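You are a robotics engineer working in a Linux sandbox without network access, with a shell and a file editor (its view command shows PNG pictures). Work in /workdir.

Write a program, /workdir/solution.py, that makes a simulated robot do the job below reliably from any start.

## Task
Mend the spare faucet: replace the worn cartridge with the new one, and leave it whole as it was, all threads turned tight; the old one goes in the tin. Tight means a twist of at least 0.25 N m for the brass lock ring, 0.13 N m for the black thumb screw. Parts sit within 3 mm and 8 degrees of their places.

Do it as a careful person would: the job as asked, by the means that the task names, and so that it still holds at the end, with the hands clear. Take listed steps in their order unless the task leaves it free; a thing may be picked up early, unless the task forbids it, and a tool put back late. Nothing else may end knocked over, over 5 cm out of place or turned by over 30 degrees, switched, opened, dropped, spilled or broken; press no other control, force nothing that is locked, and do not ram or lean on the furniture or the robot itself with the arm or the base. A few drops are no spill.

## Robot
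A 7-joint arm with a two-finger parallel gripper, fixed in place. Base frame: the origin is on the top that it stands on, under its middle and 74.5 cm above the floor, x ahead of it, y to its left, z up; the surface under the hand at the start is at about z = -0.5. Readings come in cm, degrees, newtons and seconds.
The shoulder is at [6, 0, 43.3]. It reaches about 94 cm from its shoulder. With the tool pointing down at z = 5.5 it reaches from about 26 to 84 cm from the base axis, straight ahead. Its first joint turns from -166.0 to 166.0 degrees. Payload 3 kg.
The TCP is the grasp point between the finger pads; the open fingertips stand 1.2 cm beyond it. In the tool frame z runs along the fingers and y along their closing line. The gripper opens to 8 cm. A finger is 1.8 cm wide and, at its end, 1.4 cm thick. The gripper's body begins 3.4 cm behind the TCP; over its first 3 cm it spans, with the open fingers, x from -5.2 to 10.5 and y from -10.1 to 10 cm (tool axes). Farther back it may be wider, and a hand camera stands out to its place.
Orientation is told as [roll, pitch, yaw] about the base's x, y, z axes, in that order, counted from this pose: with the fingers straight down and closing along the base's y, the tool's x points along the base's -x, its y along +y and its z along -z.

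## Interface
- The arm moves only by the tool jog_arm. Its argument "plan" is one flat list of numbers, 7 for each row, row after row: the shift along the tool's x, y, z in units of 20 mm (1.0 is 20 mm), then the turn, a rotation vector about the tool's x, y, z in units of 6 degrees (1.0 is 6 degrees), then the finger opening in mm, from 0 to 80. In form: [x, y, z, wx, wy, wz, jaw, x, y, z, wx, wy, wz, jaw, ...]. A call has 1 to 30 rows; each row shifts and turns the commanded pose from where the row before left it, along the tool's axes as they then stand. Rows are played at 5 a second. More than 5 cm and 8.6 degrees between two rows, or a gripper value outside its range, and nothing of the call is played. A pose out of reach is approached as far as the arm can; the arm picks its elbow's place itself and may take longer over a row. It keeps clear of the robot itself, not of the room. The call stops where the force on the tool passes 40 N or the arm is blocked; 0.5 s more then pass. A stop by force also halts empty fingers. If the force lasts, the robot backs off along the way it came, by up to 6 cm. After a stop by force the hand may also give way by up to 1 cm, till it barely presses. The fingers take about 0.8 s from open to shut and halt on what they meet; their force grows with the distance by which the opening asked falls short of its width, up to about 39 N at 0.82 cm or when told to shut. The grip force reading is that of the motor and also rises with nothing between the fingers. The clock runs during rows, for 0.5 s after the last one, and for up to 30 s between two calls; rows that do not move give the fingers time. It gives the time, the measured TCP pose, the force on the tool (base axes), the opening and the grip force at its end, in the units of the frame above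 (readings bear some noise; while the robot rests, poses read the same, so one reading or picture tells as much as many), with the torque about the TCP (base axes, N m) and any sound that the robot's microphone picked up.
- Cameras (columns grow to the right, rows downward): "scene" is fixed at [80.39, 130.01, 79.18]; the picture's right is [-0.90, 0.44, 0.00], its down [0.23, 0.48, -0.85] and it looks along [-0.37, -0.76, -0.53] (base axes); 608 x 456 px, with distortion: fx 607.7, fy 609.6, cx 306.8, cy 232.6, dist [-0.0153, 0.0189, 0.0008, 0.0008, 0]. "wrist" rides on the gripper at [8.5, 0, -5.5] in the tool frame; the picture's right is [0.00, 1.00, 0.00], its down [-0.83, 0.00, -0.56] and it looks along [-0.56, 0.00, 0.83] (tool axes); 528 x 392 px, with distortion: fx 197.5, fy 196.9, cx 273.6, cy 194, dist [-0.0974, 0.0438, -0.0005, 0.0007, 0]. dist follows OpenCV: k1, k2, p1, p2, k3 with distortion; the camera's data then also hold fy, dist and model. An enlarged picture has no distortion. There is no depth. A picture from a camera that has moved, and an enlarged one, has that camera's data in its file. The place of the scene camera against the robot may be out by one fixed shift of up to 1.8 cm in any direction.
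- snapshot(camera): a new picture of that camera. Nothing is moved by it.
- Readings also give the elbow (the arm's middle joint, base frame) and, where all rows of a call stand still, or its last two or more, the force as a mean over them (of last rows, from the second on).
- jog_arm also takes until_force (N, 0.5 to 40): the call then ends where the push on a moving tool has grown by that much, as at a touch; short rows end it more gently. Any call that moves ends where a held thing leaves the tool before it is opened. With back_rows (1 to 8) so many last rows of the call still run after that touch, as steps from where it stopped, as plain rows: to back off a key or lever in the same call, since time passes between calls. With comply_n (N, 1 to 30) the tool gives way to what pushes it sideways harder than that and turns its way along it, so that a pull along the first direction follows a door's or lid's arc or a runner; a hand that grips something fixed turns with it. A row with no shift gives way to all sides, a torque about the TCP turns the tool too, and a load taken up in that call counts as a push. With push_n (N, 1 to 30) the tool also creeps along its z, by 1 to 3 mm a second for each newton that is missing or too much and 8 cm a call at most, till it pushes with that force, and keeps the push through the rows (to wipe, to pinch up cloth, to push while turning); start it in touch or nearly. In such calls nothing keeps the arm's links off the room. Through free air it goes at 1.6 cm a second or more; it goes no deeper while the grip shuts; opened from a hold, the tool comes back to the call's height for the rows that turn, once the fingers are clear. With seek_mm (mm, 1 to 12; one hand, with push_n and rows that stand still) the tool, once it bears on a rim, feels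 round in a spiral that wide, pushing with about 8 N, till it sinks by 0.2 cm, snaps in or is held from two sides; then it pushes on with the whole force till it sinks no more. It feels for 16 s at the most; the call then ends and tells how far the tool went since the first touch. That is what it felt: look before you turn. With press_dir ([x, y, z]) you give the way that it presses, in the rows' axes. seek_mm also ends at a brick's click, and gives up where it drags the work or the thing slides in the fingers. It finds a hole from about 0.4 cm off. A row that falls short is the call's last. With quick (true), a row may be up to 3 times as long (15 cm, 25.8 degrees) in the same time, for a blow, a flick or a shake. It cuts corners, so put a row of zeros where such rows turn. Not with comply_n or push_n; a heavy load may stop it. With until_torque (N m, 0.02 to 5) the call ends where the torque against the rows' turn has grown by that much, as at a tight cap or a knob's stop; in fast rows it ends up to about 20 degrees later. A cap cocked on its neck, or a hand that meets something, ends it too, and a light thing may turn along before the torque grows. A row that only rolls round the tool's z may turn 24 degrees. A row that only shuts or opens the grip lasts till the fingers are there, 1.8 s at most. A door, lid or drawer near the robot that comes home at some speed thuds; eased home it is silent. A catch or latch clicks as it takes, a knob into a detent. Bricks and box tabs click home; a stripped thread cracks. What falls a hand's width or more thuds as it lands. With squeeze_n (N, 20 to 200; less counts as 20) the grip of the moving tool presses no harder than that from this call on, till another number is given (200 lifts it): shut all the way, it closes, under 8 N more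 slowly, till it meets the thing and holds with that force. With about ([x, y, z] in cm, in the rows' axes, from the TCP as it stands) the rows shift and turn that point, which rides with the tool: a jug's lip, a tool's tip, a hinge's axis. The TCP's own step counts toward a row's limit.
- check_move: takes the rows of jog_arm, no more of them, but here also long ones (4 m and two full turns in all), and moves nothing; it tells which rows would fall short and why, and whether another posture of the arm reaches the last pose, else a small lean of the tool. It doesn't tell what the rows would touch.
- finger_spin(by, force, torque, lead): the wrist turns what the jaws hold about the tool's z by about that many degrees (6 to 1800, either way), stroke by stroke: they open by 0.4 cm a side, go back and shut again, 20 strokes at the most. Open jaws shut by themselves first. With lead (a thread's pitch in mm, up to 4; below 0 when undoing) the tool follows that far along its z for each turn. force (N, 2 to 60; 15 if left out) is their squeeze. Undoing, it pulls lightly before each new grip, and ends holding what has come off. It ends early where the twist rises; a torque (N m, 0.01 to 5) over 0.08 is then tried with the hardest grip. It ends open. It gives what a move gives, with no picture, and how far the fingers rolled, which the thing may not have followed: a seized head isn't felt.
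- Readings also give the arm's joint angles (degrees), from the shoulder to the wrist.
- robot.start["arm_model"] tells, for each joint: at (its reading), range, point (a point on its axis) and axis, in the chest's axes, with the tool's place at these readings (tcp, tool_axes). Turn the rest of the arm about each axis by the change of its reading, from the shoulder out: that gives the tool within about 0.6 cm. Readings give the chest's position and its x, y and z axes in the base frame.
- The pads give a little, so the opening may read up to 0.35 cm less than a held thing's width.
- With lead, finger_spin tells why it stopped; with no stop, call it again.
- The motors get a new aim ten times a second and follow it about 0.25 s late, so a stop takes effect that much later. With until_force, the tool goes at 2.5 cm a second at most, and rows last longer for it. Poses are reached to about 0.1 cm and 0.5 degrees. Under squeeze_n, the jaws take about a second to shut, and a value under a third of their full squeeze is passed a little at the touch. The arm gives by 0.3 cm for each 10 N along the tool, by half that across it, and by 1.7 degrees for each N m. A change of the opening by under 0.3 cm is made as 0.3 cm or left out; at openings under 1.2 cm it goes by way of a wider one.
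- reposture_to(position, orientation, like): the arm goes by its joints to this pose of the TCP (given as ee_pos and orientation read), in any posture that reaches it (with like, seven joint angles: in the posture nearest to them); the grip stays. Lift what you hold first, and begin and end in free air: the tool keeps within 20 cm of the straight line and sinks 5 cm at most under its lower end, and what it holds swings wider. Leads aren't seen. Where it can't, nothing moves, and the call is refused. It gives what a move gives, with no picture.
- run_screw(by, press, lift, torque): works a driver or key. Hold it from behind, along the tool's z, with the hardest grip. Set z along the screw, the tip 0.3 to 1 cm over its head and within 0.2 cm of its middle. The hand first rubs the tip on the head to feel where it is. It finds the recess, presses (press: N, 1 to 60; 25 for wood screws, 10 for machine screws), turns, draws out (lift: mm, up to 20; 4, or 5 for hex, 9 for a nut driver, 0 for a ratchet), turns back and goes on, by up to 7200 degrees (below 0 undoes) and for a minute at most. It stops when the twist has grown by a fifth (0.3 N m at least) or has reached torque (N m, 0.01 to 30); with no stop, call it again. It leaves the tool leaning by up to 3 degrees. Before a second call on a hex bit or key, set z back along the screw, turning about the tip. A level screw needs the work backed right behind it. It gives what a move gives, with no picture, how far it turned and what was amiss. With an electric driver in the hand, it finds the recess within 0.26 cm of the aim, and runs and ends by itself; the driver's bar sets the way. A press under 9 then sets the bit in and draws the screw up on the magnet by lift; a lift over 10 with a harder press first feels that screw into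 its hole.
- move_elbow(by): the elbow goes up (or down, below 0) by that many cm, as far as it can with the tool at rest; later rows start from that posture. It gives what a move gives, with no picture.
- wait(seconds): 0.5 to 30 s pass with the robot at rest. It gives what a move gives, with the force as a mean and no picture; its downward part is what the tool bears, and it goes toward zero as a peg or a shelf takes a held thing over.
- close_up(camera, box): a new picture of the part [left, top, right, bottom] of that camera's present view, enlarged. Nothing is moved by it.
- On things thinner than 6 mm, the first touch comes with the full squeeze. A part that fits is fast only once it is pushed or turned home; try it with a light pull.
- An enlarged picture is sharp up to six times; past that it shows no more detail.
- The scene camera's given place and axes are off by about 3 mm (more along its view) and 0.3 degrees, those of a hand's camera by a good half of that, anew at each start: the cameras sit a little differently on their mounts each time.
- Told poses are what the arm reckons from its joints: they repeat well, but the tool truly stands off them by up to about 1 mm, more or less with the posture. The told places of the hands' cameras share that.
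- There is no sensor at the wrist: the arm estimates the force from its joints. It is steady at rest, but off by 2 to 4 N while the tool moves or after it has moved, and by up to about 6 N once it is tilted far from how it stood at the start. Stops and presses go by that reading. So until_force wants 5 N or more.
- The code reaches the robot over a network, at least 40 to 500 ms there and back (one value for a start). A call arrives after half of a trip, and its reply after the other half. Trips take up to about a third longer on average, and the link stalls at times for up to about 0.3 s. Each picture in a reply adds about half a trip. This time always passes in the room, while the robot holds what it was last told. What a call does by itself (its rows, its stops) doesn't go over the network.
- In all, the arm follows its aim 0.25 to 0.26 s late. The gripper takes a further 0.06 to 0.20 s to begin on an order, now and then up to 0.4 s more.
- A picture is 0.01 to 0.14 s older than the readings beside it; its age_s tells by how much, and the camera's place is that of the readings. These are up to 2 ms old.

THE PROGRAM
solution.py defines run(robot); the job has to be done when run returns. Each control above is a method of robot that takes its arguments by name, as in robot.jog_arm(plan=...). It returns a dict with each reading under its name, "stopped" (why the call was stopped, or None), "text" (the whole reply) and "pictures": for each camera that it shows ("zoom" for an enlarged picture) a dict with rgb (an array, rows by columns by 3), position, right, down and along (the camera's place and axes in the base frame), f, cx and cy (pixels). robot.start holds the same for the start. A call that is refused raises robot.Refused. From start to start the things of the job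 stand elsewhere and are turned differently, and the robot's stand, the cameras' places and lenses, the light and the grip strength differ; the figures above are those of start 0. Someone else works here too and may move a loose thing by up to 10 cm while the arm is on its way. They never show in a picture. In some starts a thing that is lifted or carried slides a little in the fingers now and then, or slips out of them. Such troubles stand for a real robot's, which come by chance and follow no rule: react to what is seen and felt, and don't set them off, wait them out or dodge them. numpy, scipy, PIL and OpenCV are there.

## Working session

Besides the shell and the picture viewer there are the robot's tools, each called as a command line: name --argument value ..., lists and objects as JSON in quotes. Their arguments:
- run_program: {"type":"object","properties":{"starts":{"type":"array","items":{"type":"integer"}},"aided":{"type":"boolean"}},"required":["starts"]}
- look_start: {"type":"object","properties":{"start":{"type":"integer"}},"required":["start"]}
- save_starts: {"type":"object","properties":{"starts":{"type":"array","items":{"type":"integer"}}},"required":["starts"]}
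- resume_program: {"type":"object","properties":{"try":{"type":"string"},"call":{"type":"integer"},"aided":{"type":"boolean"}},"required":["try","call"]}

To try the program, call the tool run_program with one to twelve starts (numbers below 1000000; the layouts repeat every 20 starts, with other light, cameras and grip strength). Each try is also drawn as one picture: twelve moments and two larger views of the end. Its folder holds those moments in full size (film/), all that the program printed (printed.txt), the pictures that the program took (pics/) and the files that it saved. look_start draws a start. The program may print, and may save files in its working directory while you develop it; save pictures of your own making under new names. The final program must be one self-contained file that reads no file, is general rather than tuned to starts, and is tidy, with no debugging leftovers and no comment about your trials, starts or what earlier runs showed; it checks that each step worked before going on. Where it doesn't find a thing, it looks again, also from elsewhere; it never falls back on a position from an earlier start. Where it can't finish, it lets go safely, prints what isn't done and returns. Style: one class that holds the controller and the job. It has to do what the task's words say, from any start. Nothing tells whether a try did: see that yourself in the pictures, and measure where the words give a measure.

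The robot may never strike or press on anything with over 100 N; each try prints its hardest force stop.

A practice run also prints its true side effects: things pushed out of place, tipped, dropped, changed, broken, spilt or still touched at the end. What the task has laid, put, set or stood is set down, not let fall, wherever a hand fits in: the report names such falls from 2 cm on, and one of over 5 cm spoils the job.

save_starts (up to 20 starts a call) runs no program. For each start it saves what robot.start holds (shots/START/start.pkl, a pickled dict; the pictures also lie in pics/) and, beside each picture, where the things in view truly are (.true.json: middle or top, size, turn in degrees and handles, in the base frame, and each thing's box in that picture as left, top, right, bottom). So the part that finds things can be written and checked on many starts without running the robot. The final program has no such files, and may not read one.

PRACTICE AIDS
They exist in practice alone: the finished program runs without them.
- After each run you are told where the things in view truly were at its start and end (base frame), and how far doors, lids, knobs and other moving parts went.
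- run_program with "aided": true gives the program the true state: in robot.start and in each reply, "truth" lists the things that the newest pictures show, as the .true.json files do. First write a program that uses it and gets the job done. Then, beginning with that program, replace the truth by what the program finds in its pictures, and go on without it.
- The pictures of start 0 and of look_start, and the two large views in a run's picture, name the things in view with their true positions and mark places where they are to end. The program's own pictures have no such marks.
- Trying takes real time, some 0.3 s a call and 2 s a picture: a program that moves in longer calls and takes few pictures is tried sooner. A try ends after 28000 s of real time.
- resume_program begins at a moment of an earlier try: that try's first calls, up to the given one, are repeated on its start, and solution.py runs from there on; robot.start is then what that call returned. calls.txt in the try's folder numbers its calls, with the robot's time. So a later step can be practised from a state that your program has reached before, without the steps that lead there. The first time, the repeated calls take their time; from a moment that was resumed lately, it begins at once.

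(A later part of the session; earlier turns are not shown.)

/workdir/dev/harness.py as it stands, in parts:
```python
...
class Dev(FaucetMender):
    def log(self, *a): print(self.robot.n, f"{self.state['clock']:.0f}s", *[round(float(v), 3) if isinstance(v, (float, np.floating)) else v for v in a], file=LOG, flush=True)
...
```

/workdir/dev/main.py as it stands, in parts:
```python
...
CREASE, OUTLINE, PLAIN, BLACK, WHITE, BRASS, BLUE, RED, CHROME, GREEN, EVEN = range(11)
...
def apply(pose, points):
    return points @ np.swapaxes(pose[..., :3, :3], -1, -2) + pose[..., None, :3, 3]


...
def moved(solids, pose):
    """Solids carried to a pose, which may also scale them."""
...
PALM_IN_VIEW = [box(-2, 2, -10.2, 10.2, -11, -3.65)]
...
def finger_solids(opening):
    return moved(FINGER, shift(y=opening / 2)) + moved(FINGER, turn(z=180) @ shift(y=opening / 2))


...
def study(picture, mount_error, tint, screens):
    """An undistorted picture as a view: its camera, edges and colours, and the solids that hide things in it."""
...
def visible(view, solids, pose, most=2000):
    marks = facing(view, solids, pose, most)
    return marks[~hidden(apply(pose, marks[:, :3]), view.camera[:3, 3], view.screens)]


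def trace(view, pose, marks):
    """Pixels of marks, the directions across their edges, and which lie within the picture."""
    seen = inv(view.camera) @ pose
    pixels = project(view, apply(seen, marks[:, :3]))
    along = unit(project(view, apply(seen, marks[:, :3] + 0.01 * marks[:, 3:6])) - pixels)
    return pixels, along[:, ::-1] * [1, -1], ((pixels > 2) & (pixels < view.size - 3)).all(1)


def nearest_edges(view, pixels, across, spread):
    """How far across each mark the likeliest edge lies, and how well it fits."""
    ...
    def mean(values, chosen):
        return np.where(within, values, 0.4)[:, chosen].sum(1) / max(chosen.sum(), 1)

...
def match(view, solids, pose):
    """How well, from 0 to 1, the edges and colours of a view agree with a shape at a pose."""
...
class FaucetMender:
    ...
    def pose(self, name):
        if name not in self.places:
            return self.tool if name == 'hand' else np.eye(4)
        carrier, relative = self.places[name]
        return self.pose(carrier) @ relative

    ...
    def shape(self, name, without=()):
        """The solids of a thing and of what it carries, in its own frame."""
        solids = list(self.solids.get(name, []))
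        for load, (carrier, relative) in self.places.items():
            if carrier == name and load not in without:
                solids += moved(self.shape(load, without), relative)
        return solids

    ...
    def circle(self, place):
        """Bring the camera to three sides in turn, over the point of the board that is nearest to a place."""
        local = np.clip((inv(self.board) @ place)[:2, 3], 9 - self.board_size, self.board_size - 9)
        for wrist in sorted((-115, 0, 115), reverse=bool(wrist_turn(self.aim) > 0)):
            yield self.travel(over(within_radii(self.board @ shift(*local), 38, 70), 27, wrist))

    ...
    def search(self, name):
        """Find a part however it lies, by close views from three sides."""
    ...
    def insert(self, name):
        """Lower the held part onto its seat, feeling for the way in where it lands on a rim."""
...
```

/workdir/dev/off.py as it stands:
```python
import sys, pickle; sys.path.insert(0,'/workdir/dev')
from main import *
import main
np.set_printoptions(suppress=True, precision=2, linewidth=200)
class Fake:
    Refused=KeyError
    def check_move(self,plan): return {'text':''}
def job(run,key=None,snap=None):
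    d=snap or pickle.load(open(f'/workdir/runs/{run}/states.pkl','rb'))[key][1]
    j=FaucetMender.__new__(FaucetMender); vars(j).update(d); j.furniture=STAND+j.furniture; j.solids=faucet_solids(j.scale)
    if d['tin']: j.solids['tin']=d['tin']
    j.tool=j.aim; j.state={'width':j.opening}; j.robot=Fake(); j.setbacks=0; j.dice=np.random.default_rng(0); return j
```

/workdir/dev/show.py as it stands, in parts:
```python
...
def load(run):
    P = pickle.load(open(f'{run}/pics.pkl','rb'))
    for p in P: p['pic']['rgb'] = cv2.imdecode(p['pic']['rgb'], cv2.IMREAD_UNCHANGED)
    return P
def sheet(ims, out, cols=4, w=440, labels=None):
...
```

```bash
cd /workdir; for s in 44 51 49 47; do echo "## $s"; grep -n -E "MOVED faucet" runs/041_start$s/log.txt | head -1; n=$(grep -n -E "MOVED faucet" runs/041_start$s/log.txt | head -1 | cut -d: -f1); head -$((n+1)) runs/041_start$s/log.txt | grep -v -E "elbow -?[0-9]" | tail -16 | cut -c1-190; done
```

```text
## 44
55:206 356s !! MOVED faucet [42.2 44.8  5.6] [42.9 44.4 11.5] 13 tool [44.9  43.02 10.53]
168 290s approach 468 wrist -2 lean 0 gap [0.82] at [-5.21 -0.14] r 58 0.4s
169 290s see #31 faucet room 0.573 err [ 0.   -0.05 -0.02] tilt 0.0/0 yaw -0.6  1.5s
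172 296s grip dome 5.134 40.6 [ 0.08 -0.   -0.  ] [0.4, -0.9, 0.2] -128.0 F-128 L-91/0 N44
173 296s heard pop
175 303s see #32 dome hand 0.464 err [ 0.02  0.15 -0.18] tilt 0.4/0 chg [-0.14  0.03  0.24] [-0.1 -0.3 -0. ] 0.6s
180 307s DROP dome [ 5.27  9.19 12.41]
180 310s !! SETBACK a part slipped out of the fingers ['remove', 'park', 'set_down', 'approach', 'approach', 'travel', 'go', 'play'] [66.8, 25.9, -5.7, 137.0, 8.4, 17.6, 7.4]
181 310s !! MOVED dome [30.8 42.5 16.3] [31.  42.6  2.1] 0 tool [30.73 42.35 13.19]
196 329s   hunch [34, 35, 36] dome faucet 0.486 err [13.73  0.54  7.76] tilt 23.9/0 span 0.8 7.3s
200 347s approach 468 wrist 64 lean 34 gap [0.68] at [-5.61 -0.23] r 58 0.3s
201 347s see #37 faucet room 0.462 err [-0.01  0.1  -0.04] tilt 0.0/0 yaw -1.8  1.3s
204 354s grip dome 5.165 41.2 [0.04 0.05 0.02] [0.4, -0.9, 0.4] -173.0 F-128 L-91/0 N44
206 356s !! MOVED ring [44.5 43.2 10.6] [44.4 43.2 16.9] 13 tool [44.9  43.02 10.53]
206 356s !! MOVED worn [44.5 43.2 10.4] [44.4 43.2 16.7] 13 tool [44.9  43.02 10.53]
206 356s !! MOVED faucet [42.2 44.8  5.6] [42.9 44.4 11.5] 13 tool [44.9  43.02 10.53]
207 361s MISS #38 dome hand 0.252 err [13.54  0.56 14.48] tilt 20.7/0 chg [-0.05  0.02  0.08] [ 0.2  3.2 -0.1] 0.5s
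## 51
68:258 472s !! MOVED faucet [47.5 28.8  5.2] [47.9 28.8 11.4] 6 tool [49.74 26.28 10.58]
209 368s see #37 faucet room 0.637 err [-0.02  0.1  -0.06] tilt 0.0/0 yaw 0.3  1.6s
212 379s grip dome 5.544 36.8 [ 0.11  0.17 -0.05] [-5.7, 3.1, 2.2] -177.0 F-143 L46/0 N-2
212 379s !! SETBACK the fingers missed a part ['remove', 'take', 'pick', 'grip', 'grip'] [41.7, 34.4, -5.3, 125.2, -43.8, 34.3, 11.0]
226 398s   hunch [38, 39, 40] dome faucet 0.492 err [  1.12 -12.49   8.06] tilt 21.9/0 span 0.8 7.1s
230 417s approach 468 wrist -11 lean 28 gap [0.35] at [-4.82 -0.4 ] r 51 0.3s
231 417s see #41 faucet room 0.639 err [ 0.01  0.07 -0.06] tilt 0.0/0 yaw 0.2  1.6s
234 427s grip dome 5.604 37.1 [ 0.11  0.2  -0.  ] [-8.1, 2.4, 3.4] -177.0 F-143 L46/0 N-2
234 427s !! SETBACK the fingers missed a part ['remove', 'take', 'pick', 'grip', 'grip'] [41.3, 34.3, -5.0, 125.4, -45.6, 34.1, 12.4]
248 446s   hunch [42, 43, 44] dome faucet 0.468 err [  1.08 -12.49   8.09] tilt 18.6/0 span 0.8 7.2s
252 463s approach 468 wrist 83 lean 11 gap [0.32] at [-5.5  -0.35] r 51 0.3s
253 463s see #45 faucet room 0.573 err [ 0.03  0.17 -0.07] tilt 0.0/0 yaw 0.3  1.6s
256 470s grip dome 5.115 37.6 [0.09 0.15 0.17] [-1.3, -4.2, 1.4] -177.0 F-142 L45/0 N-3
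258 472s !! MOVED ring [49.4 26.4 10.3] [49.3 26.5 16.7] 6 tool [49.74 26.28 10.58]
258 472s !! MOVED worn [49.4 26.4 10. ] [49.3 26.5 16.5] 6 tool [49.74 26.28 10.58]
258 472s !! MOVED faucet [47.5 28.8  5.2] [47.9 28.8 11.4] 6 tool [49.74 26.28 10.58]
259 477s see #46 dome hand 0.356 err [  0.9  -12.33  15.  ] tilt 14.8/0 chg [-0.07  0.01  0.01] [-0.3 -4.   0.1] 0.4s
## 49
183:615 1087s !! MOVED faucet [46.4  8.2  5.3] [46.4  7.9 11.2] 5 tool [47.26  4.77 10.6 ]
565 977s see #75 faucet room 0.658 err [ 0.01 -0.11 -0.06] tilt 0.0/0 yaw -0.3  1.7s
568 988s grip dome 5.561 35.8 [ 0.02  0.22 -0.01] [-6.0, 1.3, 3.6] 145.0 F-170 L-45/0 N0
568 988s !! SETBACK the fingers missed a part ['fit', 'take', 'pick', 'grip', 'grip'] [12.6, 28.5, 0.8, 137.7, -49.0, 37.5, 17.2]
582 1009s   hunch [76, 77, 78] dome faucet 0.505 err [ -5.94 -15.39   7.58] tilt 23.1/0 span 0.8 8.1s
586 1027s approach 468 wrist 87 lean 7 gap [0.42] at [-5.64 -0.28] r 41 0.3s
587 1027s see #79 faucet room 0.616 err [ 0.03 -0.15 -0.07] tilt 0.0/0 yaw 0.4  1.8s
590 1034s grip dome 4.493 35.8 [-0.04  0.04 -0.09] [-2.6, -1.5, 3.7] 145.0 F-170 L-45/0 N0
590 1034s !! SETBACK the fingers missed a part ['fit', 'take', 'pick', 'grip', 'grip'] [15.1, 25.2, -5.3, 145.4, 26.8, 16.1, -155.4]
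604 1053s   hunch [80, 81, 82] dome faucet 0.485 err [ -5.91 -15.41   7.64] tilt 13.5/0 span 0.8 8.0s
609 1077s approach 468 wrist 84 lean 23 gap [0.41] at [-5.71 -0.33] r 42 0.4s
610 1077s see #83 faucet room 0.605 err [ 0.03 -0.13 -0.08] tilt 0.0/0 yaw 0.2  1.6s
613 1084s grip dome 5.132 35.7 [-0.03  0.04 -0.15] [2.0, 0.5, 1.8] 145.0 F-170 L-45/0 N0
615 1087s !! MOVED new [46.9  5.3  9.9] [46.8  5.3 15.9] 5 tool [47.26  4.77 10.6 ]
615 1087s !! MOVED ring [46.9  5.2 10.1] [46.7  5.3 16.1] 5 tool [47.26  4.77 10.6 ]
615 1087s !! MOVED faucet [46.4  8.2  5.3] [46.4  7.9 11.2] 5 tool [47.26  4.77 10.6 ]
616 1092s MISS #84 dome hand 0.236 err [ -6.11 -15.38  14.12] tilt 10.1/0 chg [-0.04 -0.    0.13] [ 0.2  3.4 -0. ] 0.5s
## 47
148:517 985s !! MOVED faucet [50.9 25.3  5.9] [51.6 25.1 12.4] 9 tool [52.98 22.64 10.64]
479 907s ==== fit dome elbow [-3. 13.  9.]
483 918s approach 468 wrist -38 lean 0 gap [2.14] at [ 9.18 20.76] r 31 0.4s
484 918s see #65 dome room 0.679 err [ 0.   -0.06  0.07] tilt 0.0/0  0.7s
487 924s grip dome 5.146 37.0 [ 0.07 -0.05  0.09] [0.2, -1.3, 0.6] -144.0 F-144 L-45/0 N0
489 926s see #66 dome hand 0.573 err [-0.04  0.01 -0.01] tilt 0.4/0 chg [-0.03 -0.02  0.06] [-0.2 -0.1 -0. ] 0.8s
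492 926s DROP dome [-0.15  7.75 16.14]
492 932s !! SETBACK a part slipped out of the fingers ['fit', 'insert', 'reach', 'approach', 'approach', 'travel', 'play'] [52.3, 15.0, -18.5, 148.2, 14.4, 18.3, -47.9]
493 932s !! MOVED dome [27.4 22.3  4. ] [38.1 22.8  3.5] 41 tool [43.48 22.56 17.04]
507 955s   hunch [67, 68, 69] dome faucet 0.452 err [14.67  0.06  6.61] tilt 24.1/41 span 0.8 8.7s
511 975s approach 468 wrist 79 lean 34 gap [0.42] at [-5.79 -0.05] r 52 0.4s
512 975s see #70 faucet room 0.511 err [0.09 0.03 0.03] tilt 0.0/0 yaw 0.4  1.6s
515 983s grip dome 5.226 37.2 [ 0.03  0.13 -0.01] [-1.4, -2.6, 2.0] -141.0 F-144 L-45/0 N0
517 985s !! MOVED new [52.6 22.9 10.7] [52.7 22.9 17.5] 9 tool [52.98 22.64 10.64]
517 985s !! MOVED ring [52.6 22.9 10.9] [52.6 22.9 17.7] 9 tool [52.98 22.64 10.64]
517 985s !! MOVED faucet [50.9 25.3  5.9] [51.6 25.1 12.4] 9 tool [52.98 22.64 10.64]
518 990s MISS #71 dome hand 0.308 err [15.08 -0.22 13.87] tilt 21.2/41 chg [ 0.22  0.   -0.41] [-0.2  2.7  0. ] 0.7s
```

```bash
cd /workdir && sed -n 205,208p runs/041_start44/calls.txt | cut -c1-250; grep -v -E "elbow -?[0-9]" runs/041_start47/log.txt | awk '$1>=518' | head -12 | cut -c1-160; echo; grep -h "hunch" runs/041*/log.txt | python3 -c "
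import sys,re,numpy as np,collections
D=collections.defaultdict(list)
for l in sys.stdin:
    m=re.search(r'\] (\w+) (\w+) (\S+) err \[(.*?)\] tilt (\S+)/(\S+)',l)
    if not m: continue
    e=np.array(m[4].split(),float); ok=np.linalg.norm(e)<1.0 and abs(float(m[5])-float(m[6]))<12
    D[m[1],m[2],'ok' if ok else 'near' if np.linalg.norm(e)<3 else 'far'].append(float(m[3]))
for k in sorted(D): v=sorted(D[k]); print(k,len(v),v[:6] if k[2]=='ok' else v[::-1][:8])
"
```

```text
205 356.2 s jog_arm
206 361.0 s jog_arm
207 361.1 s close_up
208 361.7 s close_up
518 990s MISS #71 dome hand 0.308 err [15.08 -0.22 13.87] tilt 21.2/41 chg [ 0.22  0.   -0.41] [-0.2  2.7  0. ] 0.7s
519 990s MISS #72 dome hand 0.324 err [15.28 -0.39 13.83] tilt 20.3/41 chg [ 0.45  0.04 -0.53] [-0.1  3.7 -0. ] 0.7s
521 990s STOP stopped in row 8: the held thing left the tool; the commanded pose is   0.35 -130.5
521 990s !! MOVED new [52.7 22.9 17.5] [52.4 21.1 10.5] 0 tool [53.17 22.58 17.55]
521 990s !! MOVED ring [52.7 22.9 17.7] [52.4 21.1 10.7] 0 tool [53.17 22.58 17.55]
521 990s !! MOVED faucet [51.6 25.1 12.4] [51.7 24.1  5.8] 0 tool [53.17 22.58 17.55]
521 996s !! SETBACK a part slipped out of the fingers ['fit', 'insert', 'reach', 'approach', 'approach', 'travel', 'play'] [13.7, 23.4, 8.2, 130.0, 41.3, 33.1, 
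535 1016s   hunch [73, 74, 75] dome faucet 0.458 err [14.68 -1.41  7.3 ] tilt 13.1/41 span 0.8 8.3s
547 1040s   hunch [76, 77, 78] dome faucet 0.447 err [14.69 -1.38  7.29] tilt 9.2/41 span 0.8 7.9s
571 1081s   hunch [82, 83, 84] dome room 0.254 err [11.96 -5.26 -1.52] tilt 164.5/41 span 1.5 8.0s
584 1107s   hunch [85, 86, 87] dome room 0.553 err [12.96  6.42  1.38] tilt 99.8/41 span 1.5 7.5s
586 1118s !! SETBACK no clear way within reach ['fit', 'take', 'pick', 'reach', 'approach', 'approach'] [37.4, 11.4, -1.8, 128.5, 0.6, 40.4, 69.6]

('dome', 'faucet', 'far') 35 [0.508, 0.507, 0.505, 0.5, 0.497, 0.492, 0.486, 0.485]
('dome', 'faucet', 'ok') 2 [0.756, 0.758]
('dome', 'room', 'far') 69 [0.641, 0.607, 0.553, 0.484, 0.463, 0.436, 0.429, 0.429]
('dome', 'room', 'near') 1 [0.467]
('dome', 'room', 'ok') 7 [0.631, 0.636, 0.643, 0.644, 0.648, 0.656]
('lever', 'faucet', 'far') 7 [0.319, 0.302, 0.288, 0.283, 0.262, 0.26, 0.213]
('lever', 'faucet', 'ok') 2 [0.644, 0.66]
('lever', 'room', 'far') 2 [0.177, 0.126]
('lever', 'room', 'near') 1 [0.584]
('lever', 'room', 'ok') 6 [0.553, 0.641, 0.642, 0.646, 0.673, 0.678]
('new', 'faucet', 'far') 19 [0.291, 0.254, 0.245, 0.239, 0.23, 0.222, 0.208, 0.199]
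('new', 'faucet', 'ok') 1 [0.713]
('new', 'room', 'far') 4 [0.183, 0.132, 0.111, 0.072]
('new', 'room', 'ok') 19 [0.598, 0.607, 0.633, 0.634, 0.635, 0.637]
('ring', 'faucet', 'far') 5 [0.426, 0.39, 0.335, 0.286, 0.21]
('ring', 'faucet', 'ok') 9 [0.562, 0.563, 0.575, 0.576, 0.591, 0.593]
('ring', 'room', 'ok') 5 [0.627, 0.648, 0.657, 0.671, 0.686]
('screw', 'lever', 'far') 8 [0.31, 0.307, 0.302, 0.299, 0.298, 0.283, 0.282, 0.0]
('screw', 'lever', 'ok') 5 [0.543, 0.55, 0.555, 0.578, 0.584]
('screw', 'room', 'far') 126 [0.359, 0.346, 0.338, 0.306, 0.306, 0.297, 0.292, 0.291]
('screw', 'room', 'near') 3 [0.346, 0.334, 0.0]
('screw', 'room', 'ok') 13 [0.273, 0.285, 0.293, 0.3, 0.309, 0.312]
('worn', 'faucet', 'far') 8 [0.315, 0.311, 0.31, 0.308, 0.296, 0.283, 0.224, 0.22]
('worn', 'faucet', 'ok') 1 [0.713]
('worn', 'room', 'ok') 8 [0.567, 0.575, 0.597, 0.609, 0.615, 0.617]
```

```bash
cd /workdir && for s in 45 46 48 50 52 54 55; do echo "## $s"; grep -E "DROP|SETBACK|CRASH|POSTURE" runs/041_start$s/log.txt | sed -E "s/'//g; s/\] \[[-0-9., ]*\]$//; s/!! SETBACK//" | grep -v "a part slipped" | cut -c1-140; done
```

```text
## 45
182 311s DROP dome [ 9.03 -8.74 12.58]
306 518s DROP ring [-4.99 13.29 16.32]
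378 635s DROP worn [-2.29 -6.8  18.94]
437 734s DROP new [-5.27  2.11 18.5 ]
796 1312s DROP lever [-2.6   3.66 16.56]
## 46
259 520s DROP ring [ -6.24 -13.49  12.83]
314 626s DROP worn [ -0.63 -10.42  17.82]
362 723s  no clear way within reach [discard, take, pick, reach, approach, approach
408 809s  no clear way within reach [discard, take, pick, reach, approach, approach
454 894s  no clear way within reach [discard, take, pick, reach, approach, approach
500 980s  no clear way within reach [discard, take, pick, reach, approach, approach
546 1065s  no clear way within reach [discard, take, pick, reach, approach, approach
## 48
305 531s DROP new [-4.71  3.76 18.32]
580 948s DROP lever [ 0.45  9.77 16.38]
## 50
195 391s DROP lever [ 3.68 13.91 16.76]
711 1360s DROP new [-6.12  6.73 20.38]
794 1523s DROP ring [ 0.25 -3.57 16.32]
1097 2015s  the fingers missed a part [fit, take, pick, grip, grip
1108 2031s  the fingers missed a part [fit, take, pick, grip, grip
1180 2168s  stopped in row 3: the arm was blocked (upper arm on something outside); the commanded pose is now the measured one [fit, take, p
1186 2177s !! POSTURE [-10.1, 66.5, 74.0, 153.9, -42.6, 57.3, -96.7]
1188 2180s  stopped in row 2: the arm was blocked (upper arm on something outside); the commanded pose is now the measured one [get_clear, g
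## 52
281 468s DROP worn [  0.92 -13.38  18.24]
546 905s DROP ring [ -4.68 -12.2   15.95]
703 1151s DROP dome [ 3.09 -4.7  16.22]
826 1339s  the fingers missed a part [fit, take, pick, grip, grip
848 1384s  stopped in row 1: the force on the tool passed its limit at 40 N (the readings are from after the stop); the commanded pose is no
932 1516s  there is no place for the dome part [fit, take, park
1039 1682s  there is no place for the dome part [fit, take, park
1181 1917s  there is no place for the dome part [fit, take, park
## 54
180 318s DROP lever [-1.68  4.07 15.99]
327 570s DROP ring [ 9.09  9.34 15.93]
403 696s DROP new [-5.16  0.08 17.83]
768 1287s DROP lever [-3.24  4.3  15.77]
## 55
117 199s  stopped in row 10: the force on the tool passed its limit at 40 N (the readings are from after the stop); the commanded pose is no
326 559s DROP dome [-1.13 -2.42 15.86]
462 784s DROP new [-4.89 -0.45 17.71]
656 1073s DROP dome [-5.07 -0.16 14.25]
715 1170s DROP lever [-1.42  6.1  15.43]
835 1356s  stopped in row 9: the force on the tool passed its limit at 40 N (the readings are from after the stop); the commanded pose is no
1381 2004s  no clear way within reach [fit, take, pick, reach, approach, approach
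1513 2023s  no clear way within reach [fit, take, pick, reach, approach, approach
2571 3618s  the screw part is nowhere to be seen [fit, take, park, set_down, find, search
```

```bash
cd /workdir && awk '$1>=100 && $1<=135' runs/041_start55/log.txt | cut -c1-260; echo ...; awk '$1>=715 && $1<=900' runs/041_start55/log.txt | grep -v -E "elbow -?[0-9]" | cut -c1-230; python3 - <<'E'
import pickle
J=pickle.load(open('/workdir/runs/041_start55/joints.pkl','rb'))
for j in J:
    if 113<=j[0]<=118 or 830<=j[0]<=836: print(j)
E
```

```text
104 164s elbow -20.1 -20.1 [ 0.    0.   -0.01] 1.4
105 165s elbow -20.1 -20.1 [0. 0. 0.] 1.3
106 166s elbow -20.1 -20.1 [0. 0. 0.] 1.3
107 168s elbow -20.1 -20.1 [0. 0. 0.] 1.4
108 169s elbow -20.1 -20.1 [0. 0. 0.] 1.3
110 171s   hunch [21, 22, 23] new room 0.717 err [0.02 0.   0.17] tilt 0.2/0 yaw -0.9 span 1.5 8.7s
115 195s approach 608 wrist 4 lean 0 gap [0.5] at [ 5.12 14.05] r 40 0.5s
117 197s STOP stopped in row 10: the force on the tool passed its limit at 40 N (the  0.07 -53.2
117 199s !! SETBACK stopped in row 10: the force on the tool passed its limit at 40 N (the readings are from after the stop); the commanded pose is now the measured one ['survey', 'survey', 'touch', 'steer', 'steer', 'go', 'play'] [29.2, 41.2, 1.1, 145.4, 5.5,
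122 205s elbow -24.1 -9.3 [ 0.05 -0.12  0.05] 1.2
130 220s board [55.25 22.72] 122.307 [27.9  61.67] [55.3 23.   0.2] -148.0 [62.2, 28.2, 0.9]
135 228s see #31 faucet lost 0.672 err [-0.01 -0.03  0.24] tilt 0.0/0 yaw 0.7  3.8s
...
715 1170s DROP lever [-1.42  6.1  15.43]
715 1175s !! SETBACK a part slipped out of the fingers ['fit', 'insert', 'reach', 'approach', 'approach', 'travel', 'play'] [9.2, 20.8, 11.2, 139.5, -9.8, 20.3, -74.4]
716 1175s !! MOVED lever [39.7 21.   3.7] [44.4 21.5  1.9] 0 tool [50.85 18.26 16.1 ]
716 1175s !! MOVED screw [39.  17.9  4.2] [42.2 27.3  1.8] 180 tool [50.85 18.26 16.1 ]
731 1194s   hunch [109, 110, 111] lever faucet 0.302 err [11.14 -0.98 10.51] tilt 49.5/0 yaw 30.0 span 0.8 8.7s
756 1231s   hunch [115, 116, 117] lever room 0.646 err [ 0.03 -0.06  0.2 ] tilt 0.2/0 yaw 0.2 span 1.5 8.5s
768 1252s   hunch [118, 119, 120] screw lever 0.299 err [ 1.86 -9.22  0.58] tilt 97.8/180 span 0.8 5.4s
792 1285s   hunch [124, 125, 126] screw room 0.108 err [11.09  0.32  0.12] tilt 78.5/180 span 1.5 5.6s
804 1303s   hunch [127, 128, 129] screw room 0.453 err [ 0.05 -0.05  0.23] tilt 178.6/180 span 1.5 5.6s
809 1324s approach 39 wrist -6 lean 0 gap [0.72] at [ 2.07 11.54] r 43 0.1s
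810 1324s see #130 lever room 0.664 err [ 0.04 -0.04  0.01] tilt 0.0/0 yaw 0.3  0.8s
813 1329s grip lever 3.629 43.0 [-0.05 -0.   -0.  ] [-1.2, 0.8, 0.7] 179.0 F-149 L-32/0 N0
815 1331s see #131 lever hand 0.633 err [-0.02 -0.    0.01] tilt 0.4/0 yaw 0.2 chg [0.05 0.02 0.  ] [-0.  -0.4  0.2] 0.8s
819 1335s see #132 faucet room 0.667 err [ 0.04 -0.06  0.03] tilt 0.0/0 yaw 0.6  1.7s
820 1335s see #133 lever hand 0.642 err [ 0.07 -0.17  0.08] tilt 0.2/1 yaw 0.0 chg [ 0.04  0.02 -0.05] [ 0.2 -0.2 -0.2] 0.7s
821 1339s   steer True h 2.393 off [-0.03  0.02] [-0.8, 1.1, -0.6] tilt 1
822 1339s see #134 lever hand 0.628 err [ 0.03 -0.09  0.03] tilt 0.5/1 yaw 0.5 chg [-0.03  0.    0.02] [ 0.2 -0.3  0.1] 0.7s
823 1340s   steer True h 2.011 off [-0.01 -0.02] [-1.8, 1.6, -1.2] tilt 1
824 1341s   steer True h 1.731 off [0.09 0.  ] [-1.6, 0.9, -0.9] tilt 1
825 1345s   steer False h 0.001 off [0.05 0.01] [-1.8, 0.0, 0.4] tilt 1
825 1345s release lever faucet dz 0.001 [-1.8, 0.0, 0.4] tilt 1 F-149 L0/1 N0
835 1354s STOP stopped in row 9: the force on the tool passed its limit at 40 N (the   0.05 -97.2
835 1356s !! SETBACK stopped in row 9: the force on the tool passed its limit at 40 N (the readings are from after the stop); the commanded pose is now the measured one ['fit', 'press', 'press', 'touch', 'steer', 'steer', 'go', 'p
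849 1372s   hunch [135, 136, 137] lever faucet 0.644 err [ 0.03 -0.02 -0.08] tilt 4.3/4 yaw 0.3 span 0.8 9.4s
853 1393s approach 39 wrist 57 lean 4 gap [2.74] at [-4.95 -0.17] r 55 0.1s
854 1393s see #138 faucet room 0.668 err [ 0.   -0.03  0.03] tilt 0.0/0 yaw 0.5  2.1s
857 1400s grip lever 3.629 42.6 [-0.06  0.06 -0.03] [-0.5, 2.3, 0.0] -148.0 F-149 L1/4 N0
860 1404s see #139 lever hand 0.535 err [ 0.06 -0.08 -0.04] tilt 3.6/4 yaw -0.5 chg [0.09 0.02 0.01] [ 0.1 -0.7 -0.2] 0.7s
864 1407s see #140 faucet room 0.69 err [ 0.03 -0.03  0.03] tilt 0.0/0 yaw 0.5  1.8s
865 1407s see #141 lever hand 0.54 err [ 0.08 -0.03  0.03] tilt 0.1/0 yaw -0.5 chg [0.02 0.03 0.  ] [ 0.1 -0.1  0. ] 0.7s
866 1410s   steer True h 2.371 off [-0.07 -0.03] [-0.9, 0.9, -1.5] tilt 0
867 1410s see #142 lever hand 0.558 err [-0.01 -0.09  0.04] tilt 0.1/0 yaw 0.4 chg [ 0.03 -0.02 -0.03] [ 0.1  0.1 -0.9] 0.8s
868 1412s   steer True h 1.981 off [ 0.01 -0.07] [-1.4, 0.4, -1.3] tilt 0
869 1413s   steer True h 1.781 off [0.09 0.04] [-2.3, 0.5, -1.6] tilt 0
870 1417s   steer False h 0.011 off [ 0.01 -0.03] [-1.0, 1.0, -0.1] tilt 0
870 1417s release lever faucet dz 0.011 [-1.0, 1.0, -0.1] tilt 0 F-149 L0/0 N0
880 1429s PRESS lever 0.055 4 F-149 L0/4 N0
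880 1429s ==== fit screw elbow [ 3. 12.  5.]
885 1441s approach 1728 wrist 10 lean 56 gap [0.33] at [11.19  8.33] r 46 0.6s
886 1441s see #143 screw room 0.545 err [ 0.02 -0.05 -0.  ] tilt 178.6/180  0.4s
889 1445s grip screw 1.987 43.4 [ 0.08  0.1  -0.06] [-1.2, -0.3, 1.5] -54.0 F-149 L0/4 N0
891 1447s see #144 screw hand 0.477 err [ 0.01 -0.02 -0.06] tilt 178.2/180 chg [-0.05  0.02 -0.  ] [-0.1  0.5  0. ] 0.4s
(113, 'jog_arm', [34.1, -9.7, -5.0, 156.2, -2.0, 33.4, -47.0], [8.71, 1.02, 75.78], [40.62, 19.44, 27.66], [-0.2, 0.2, 77.9])
(114, 'jog_arm', [33.6, 18.9, -2.8, 154.1, 6.0, 7.0, -53.1], [21.2, 9.59, 70.49], [40.59, 19.42, 12.72], [-0.1, 0.1, 78.1])
(115, 'jog_arm', [30.8, 32.4, 0.0, 149.4, 6.1, -1.9, -53.4], [26.49, 12.19, 65.61], [40.57, 19.48, 6.22], [-0.1, 0.1, 78.1])
(116, 'jog_arm', [30.0, 38.8, 0.6, 146.6, 5.7, -5.4, -53.3], [28.72, 13.2, 62.8], [40.55, 19.41, 3.08], [-0.1, 0.1, 78.1])
(117, 'jog_arm', [29.2, 41.2, 1.1, 145.4, 5.5, -6.7, -53.2], [29.49, 13.29, 61.71], [40.51, 19.37, 1.86], [0.0, -0.2, 77.8])
(118, 'jog_arm', [29.2, 41.2, 1.2, 145.4, 5.5, -6.8, -53.2], [29.5, 13.3, 61.61], [40.52, 19.38, 1.85], [0.0, -0.2, 77.8])
(831, 'jog_arm', [-0.8, 24.2, 19.5, 126.3, -15.3, 31.8, -91.7], [26.09, 2.5, 68.91], [58.06, 18.46, 19.67], [0.1, 0.1, 121.9])
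(832, 'reposture_to', [12.0, 22.8, 7.2, 126.7, -5.6, 30.8, -98.2], [25.2, 5.1, 69.2], [58.02, 18.48, 19.7], [0.1, 0.0, 121.7])
(833, 'jog_arm', [12.0, 22.9, 7.3, 126.7, -5.7, 30.8, -98.1], [25.2, 5.1, 69.2], [58.02, 18.49, 19.7], [0.1, 0.1, 121.7])
(834, 'jog_arm', [12.4, 27.4, 6.6, 125.9, -6.9, 27.1, -97.2], [27.09, 5.59, 67.61], [58.01, 18.54, 16.37], [0.1, 0.1, 121.8])
(835, 'jog_arm', [12.2, 28.9, 6.6, 125.7, -6.9, 25.6, -97.2], [27.8, 5.7, 66.98], [58.01, 18.43, 15.22], [-0.1, -0.2, 121.4])
(836, 'jog_arm', [12.2, 28.9, 6.6, 125.7, -6.9, 25.6, -97.2], [27.7, 5.68, 67.0], [58.02, 18.42, 15.23], [-0.1, -0.2, 121.4])
```

```bash
cd /workdir && grep -H "SETBACK.*passed its limit" runs/*/log.txt | sed -E "s/'//g; s/the force on the tool passed its limit//; s/\(the readings.*measured one//" | cut -c1-200; ls runs/*/log.txt | wc -l; grep -h "STOP" runs/*/log.txt | grep -o "limit at [0-9]* N" | sort | uniq -c; python3 - <<'E'
import sys; sys.path.insert(0,'dev')
from show import *
import glob,re
ims=[];lab=[]
for r in sorted(glob.glob('runs/041*')):
    want=[]
    for l in open(r+'/log.txt'):
        m=re.search(r'hunch \[(.*?)\] (\w+) (\w+) (\S+) err \[(.*?)\] tilt (\S+)/(\S+)',l)
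        if m:
            e=np.linalg.norm(np.array(m[5].split(),float))
            if m[2]=='dome' and m[3]=='room' and float(m[4])>0.45 and (e>1 or abs(float(m[6])-float(m[7]))>12): want.append((int(m[1].split(',')[1]),f'{r[-2:]} {m[1]} {m[2]} {m[4]} e{e:.1f} {m[6]}/{m[7]}'))
            if m[2]=='screw' and m[3]=='room' and e<1 and float(m[4])<0.3: want.append((int(m[1].split(',')[1]),f'{r[-2:]} {m[1]} {m[2]} {m[4]} e{e:.1f} {m[6]}/{m[7]}'))
            if m[2]=='lever' and 1<e<3 or m[2]=='lever' and e<1 and abs(float(m[6])-float(m[7]))>12: want.append((int(m[1].split(',')[1]),f'{r[-2:]} {m[1]} {m[2]} {m[4]} e{e:.1f} {m[6]}/{m[7]}'))
    if want:
        P=load(r)
        for i,t in want: ims.append(P[i]['pic']['rgb']); lab.append(t)
sheet(ims,'m1.png',4,440,lab)
E
```

```text
runs/028_start24/log.txt:363 644s !! SETBACK stopped in row 13:  at 41 N  [tighten, roll, play] [74.4, 41.5, -23.7, 114.7, 33.9, 30.8, -24.2]
runs/028_start28/log.txt:131 226s !! SETBACK stopped in row 19:  at 96 N  [remove, park, set_down, approach, approach, travel, play] [39.0, 34.1, -3.6, 150.6, -25.4, -5.5, -31.2]
runs/041_start51/log.txt:718 1229s !! SETBACK stopped in row 9:  at 40 N  [remove, take, unscrew, grip_thread, grip, grip, go, play] [47.0, 37.8, -5.4, 114.0, 7.2, 28.5, 60.3]
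runs/041_start52/log.txt:848 1384s !! SETBACK stopped in row 1:  at 40 N  [fit, take, pick, grip, grip, fingers, play] [60.8, 29.5, 9.7, 136.0, -21.1, 23.2, -1.7]
runs/041_start55/log.txt:117 199s !! SETBACK stopped in row 10:  at 40 N  [survey, survey, touch, steer, steer, go, play] [29.2, 41.2, 1.1, 145.4, 5.5, -6.7, -53.2]
runs/041_start55/log.txt:835 1356s !! SETBACK stopped in row 9:  at 40 N  [fit, press, press, touch, steer, steer, go, play] [12.2, 28.9, 6.6, 125.7, -6.9, 25.6, -97.2]
78
      4 limit at 40 N
      2 limit at 41 N
      1 limit at 55 N
      1 limit at 58 N
      1 limit at 96 N
```

View /workdir/m1.png

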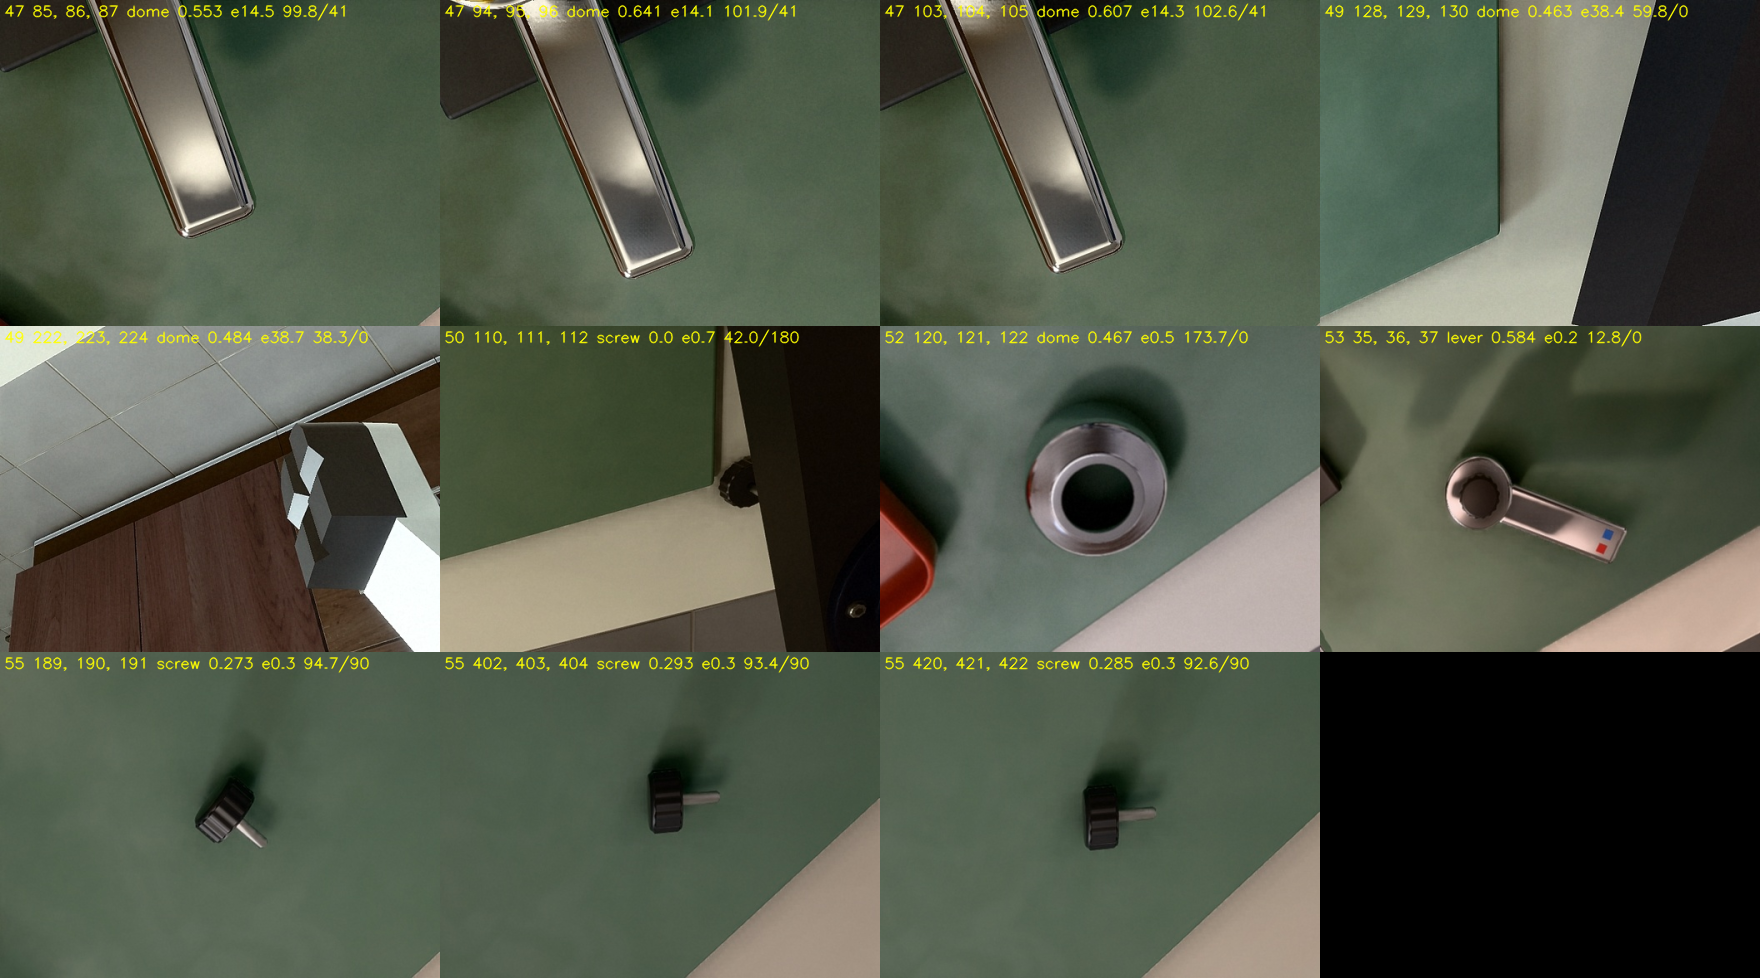

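```bash
cd /workdir && cat > dev/collect.py <<'E'
import sys; sys.path.insert(0,'/workdir/dev')
from off import *
import glob, os
CENTRE = {'new': (0, 0, 3.55), 'worn': (0, 0, 3.55), 'lever': (3.27, 0, 1.35), 'dome': (0, 0, 1.38), 'screw': (0, 0, 1.17), 'ring': (0, 0, .85)}
if __name__=='__main__':
    cases=[]
    for r in sorted(sum((glob.glob('/workdir/runs/'+g) for g in sys.argv[1:]),[])):
        P=pickle.load(open(r+'/pics.pkl','rb')); seen={}
        for i,p in enumerate(P):
            if 'ids' not in p: continue
            n=p['name']; T=P[p['ids'][-1]]['truth']; t=T[n]; j=job(None,snap=dict(p['snap']))
            if norm(apply(j.pose('faucet'),np.array([[3.13,0,5.0]])*j.scale)[0]-T['faucet']['c'])>0.8: continue
            g=apply(np.array(p['guesses']),np.array([CENTRE[n]])*j.scale)[:,0]
            true=norm(g-t['c'],axis=1).min()<2.5
            key=(n,true,tuple((g.mean(0)/3).round()),tuple(t['c'].round())); seen[key]=seen.get(key,0)+1
            if seen[key]>1 or (not true and p['result'][0]<0.28): continue
            cases.append(dict(run=r[-11:],i=i,name=n,true=true,t=t,tag=p['tag'],guesses=p['guesses'],scatter=p['scatter'],result=p['result'],pics=[{k:P[k0][k] for k in ('pic','args','snap','tool','width')} for k0 in p['ids']]))
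    pickle.dump(cases,open('/workdir/dev/cases.pkl','wb')); print(len(cases),sum(c['true'] for c in cases))
def views_of(c):
    V=[]
    for p in c['pics']:
        j=job(None,snap=dict(p['snap'])); pic=dict(p['pic']); pic['rgb']=cv2.imdecode(pic['rgb'],cv2.IMREAD_UNCHANGED)
        v=main.study(pic,*p['args'],moved(PALM_IN_VIEW+finger_solids(p['width']),p['tool'])+j.shape('room',[c['name'],'tin'])+j.furniture); v.rgb=pic['rgb']; V.append(v)
    return j,V
def overlay(v,solids,pose):
    im=v.rgb.copy(); m=visible(v,solids,pose); px,ac,w=trace(v,pose,m); k=m[:,12].astype(int)
    wt=nearest_edges(v,px,ac,1.5)[1] if len(px) else []
    for q,kk,ww,ok in zip(px,k,wt,w):
        if not ok: continue
        q=tuple(int(a) for a in q.round())
        if kk<=OUTLINE: cv2.circle(im,q,1,(255,255,0) if ww>0.4 else (255,0,0),-1)
        else: cv2.circle(im,q,2,(0,255,255) if v.colours[kk,q[1],q[0]] else (255,0,255),-1)
    return im
E
python3 dev/collect.py "040*" "041*"; cat > /tmp/a.py <<'E'
import sys; sys.path.insert(0,'/workdir/dev')
from collect import *
from show import sheet
C=pickle.load(open('dev/cases.pkl','rb')); ims=[];lab=[]
for c in C:
    if (c['run'][-2:],c['i']) in (('55',189),('53',35),('44',34)) and c['run'][:3]=='041':
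        j,V=views_of(c)
        for v in V: ims.append(overlay(v,j.solids[c['name']],c['result'][1])); lab.append(f"{c['tag']} {match(v,j.solids[c['name']],c['result'][1]):.2f} f{v.focal:.0f}")
sheet(ims,'m1.png',3,528,lab)
E
python3 /tmp/a.py
```

```text
93 63
```

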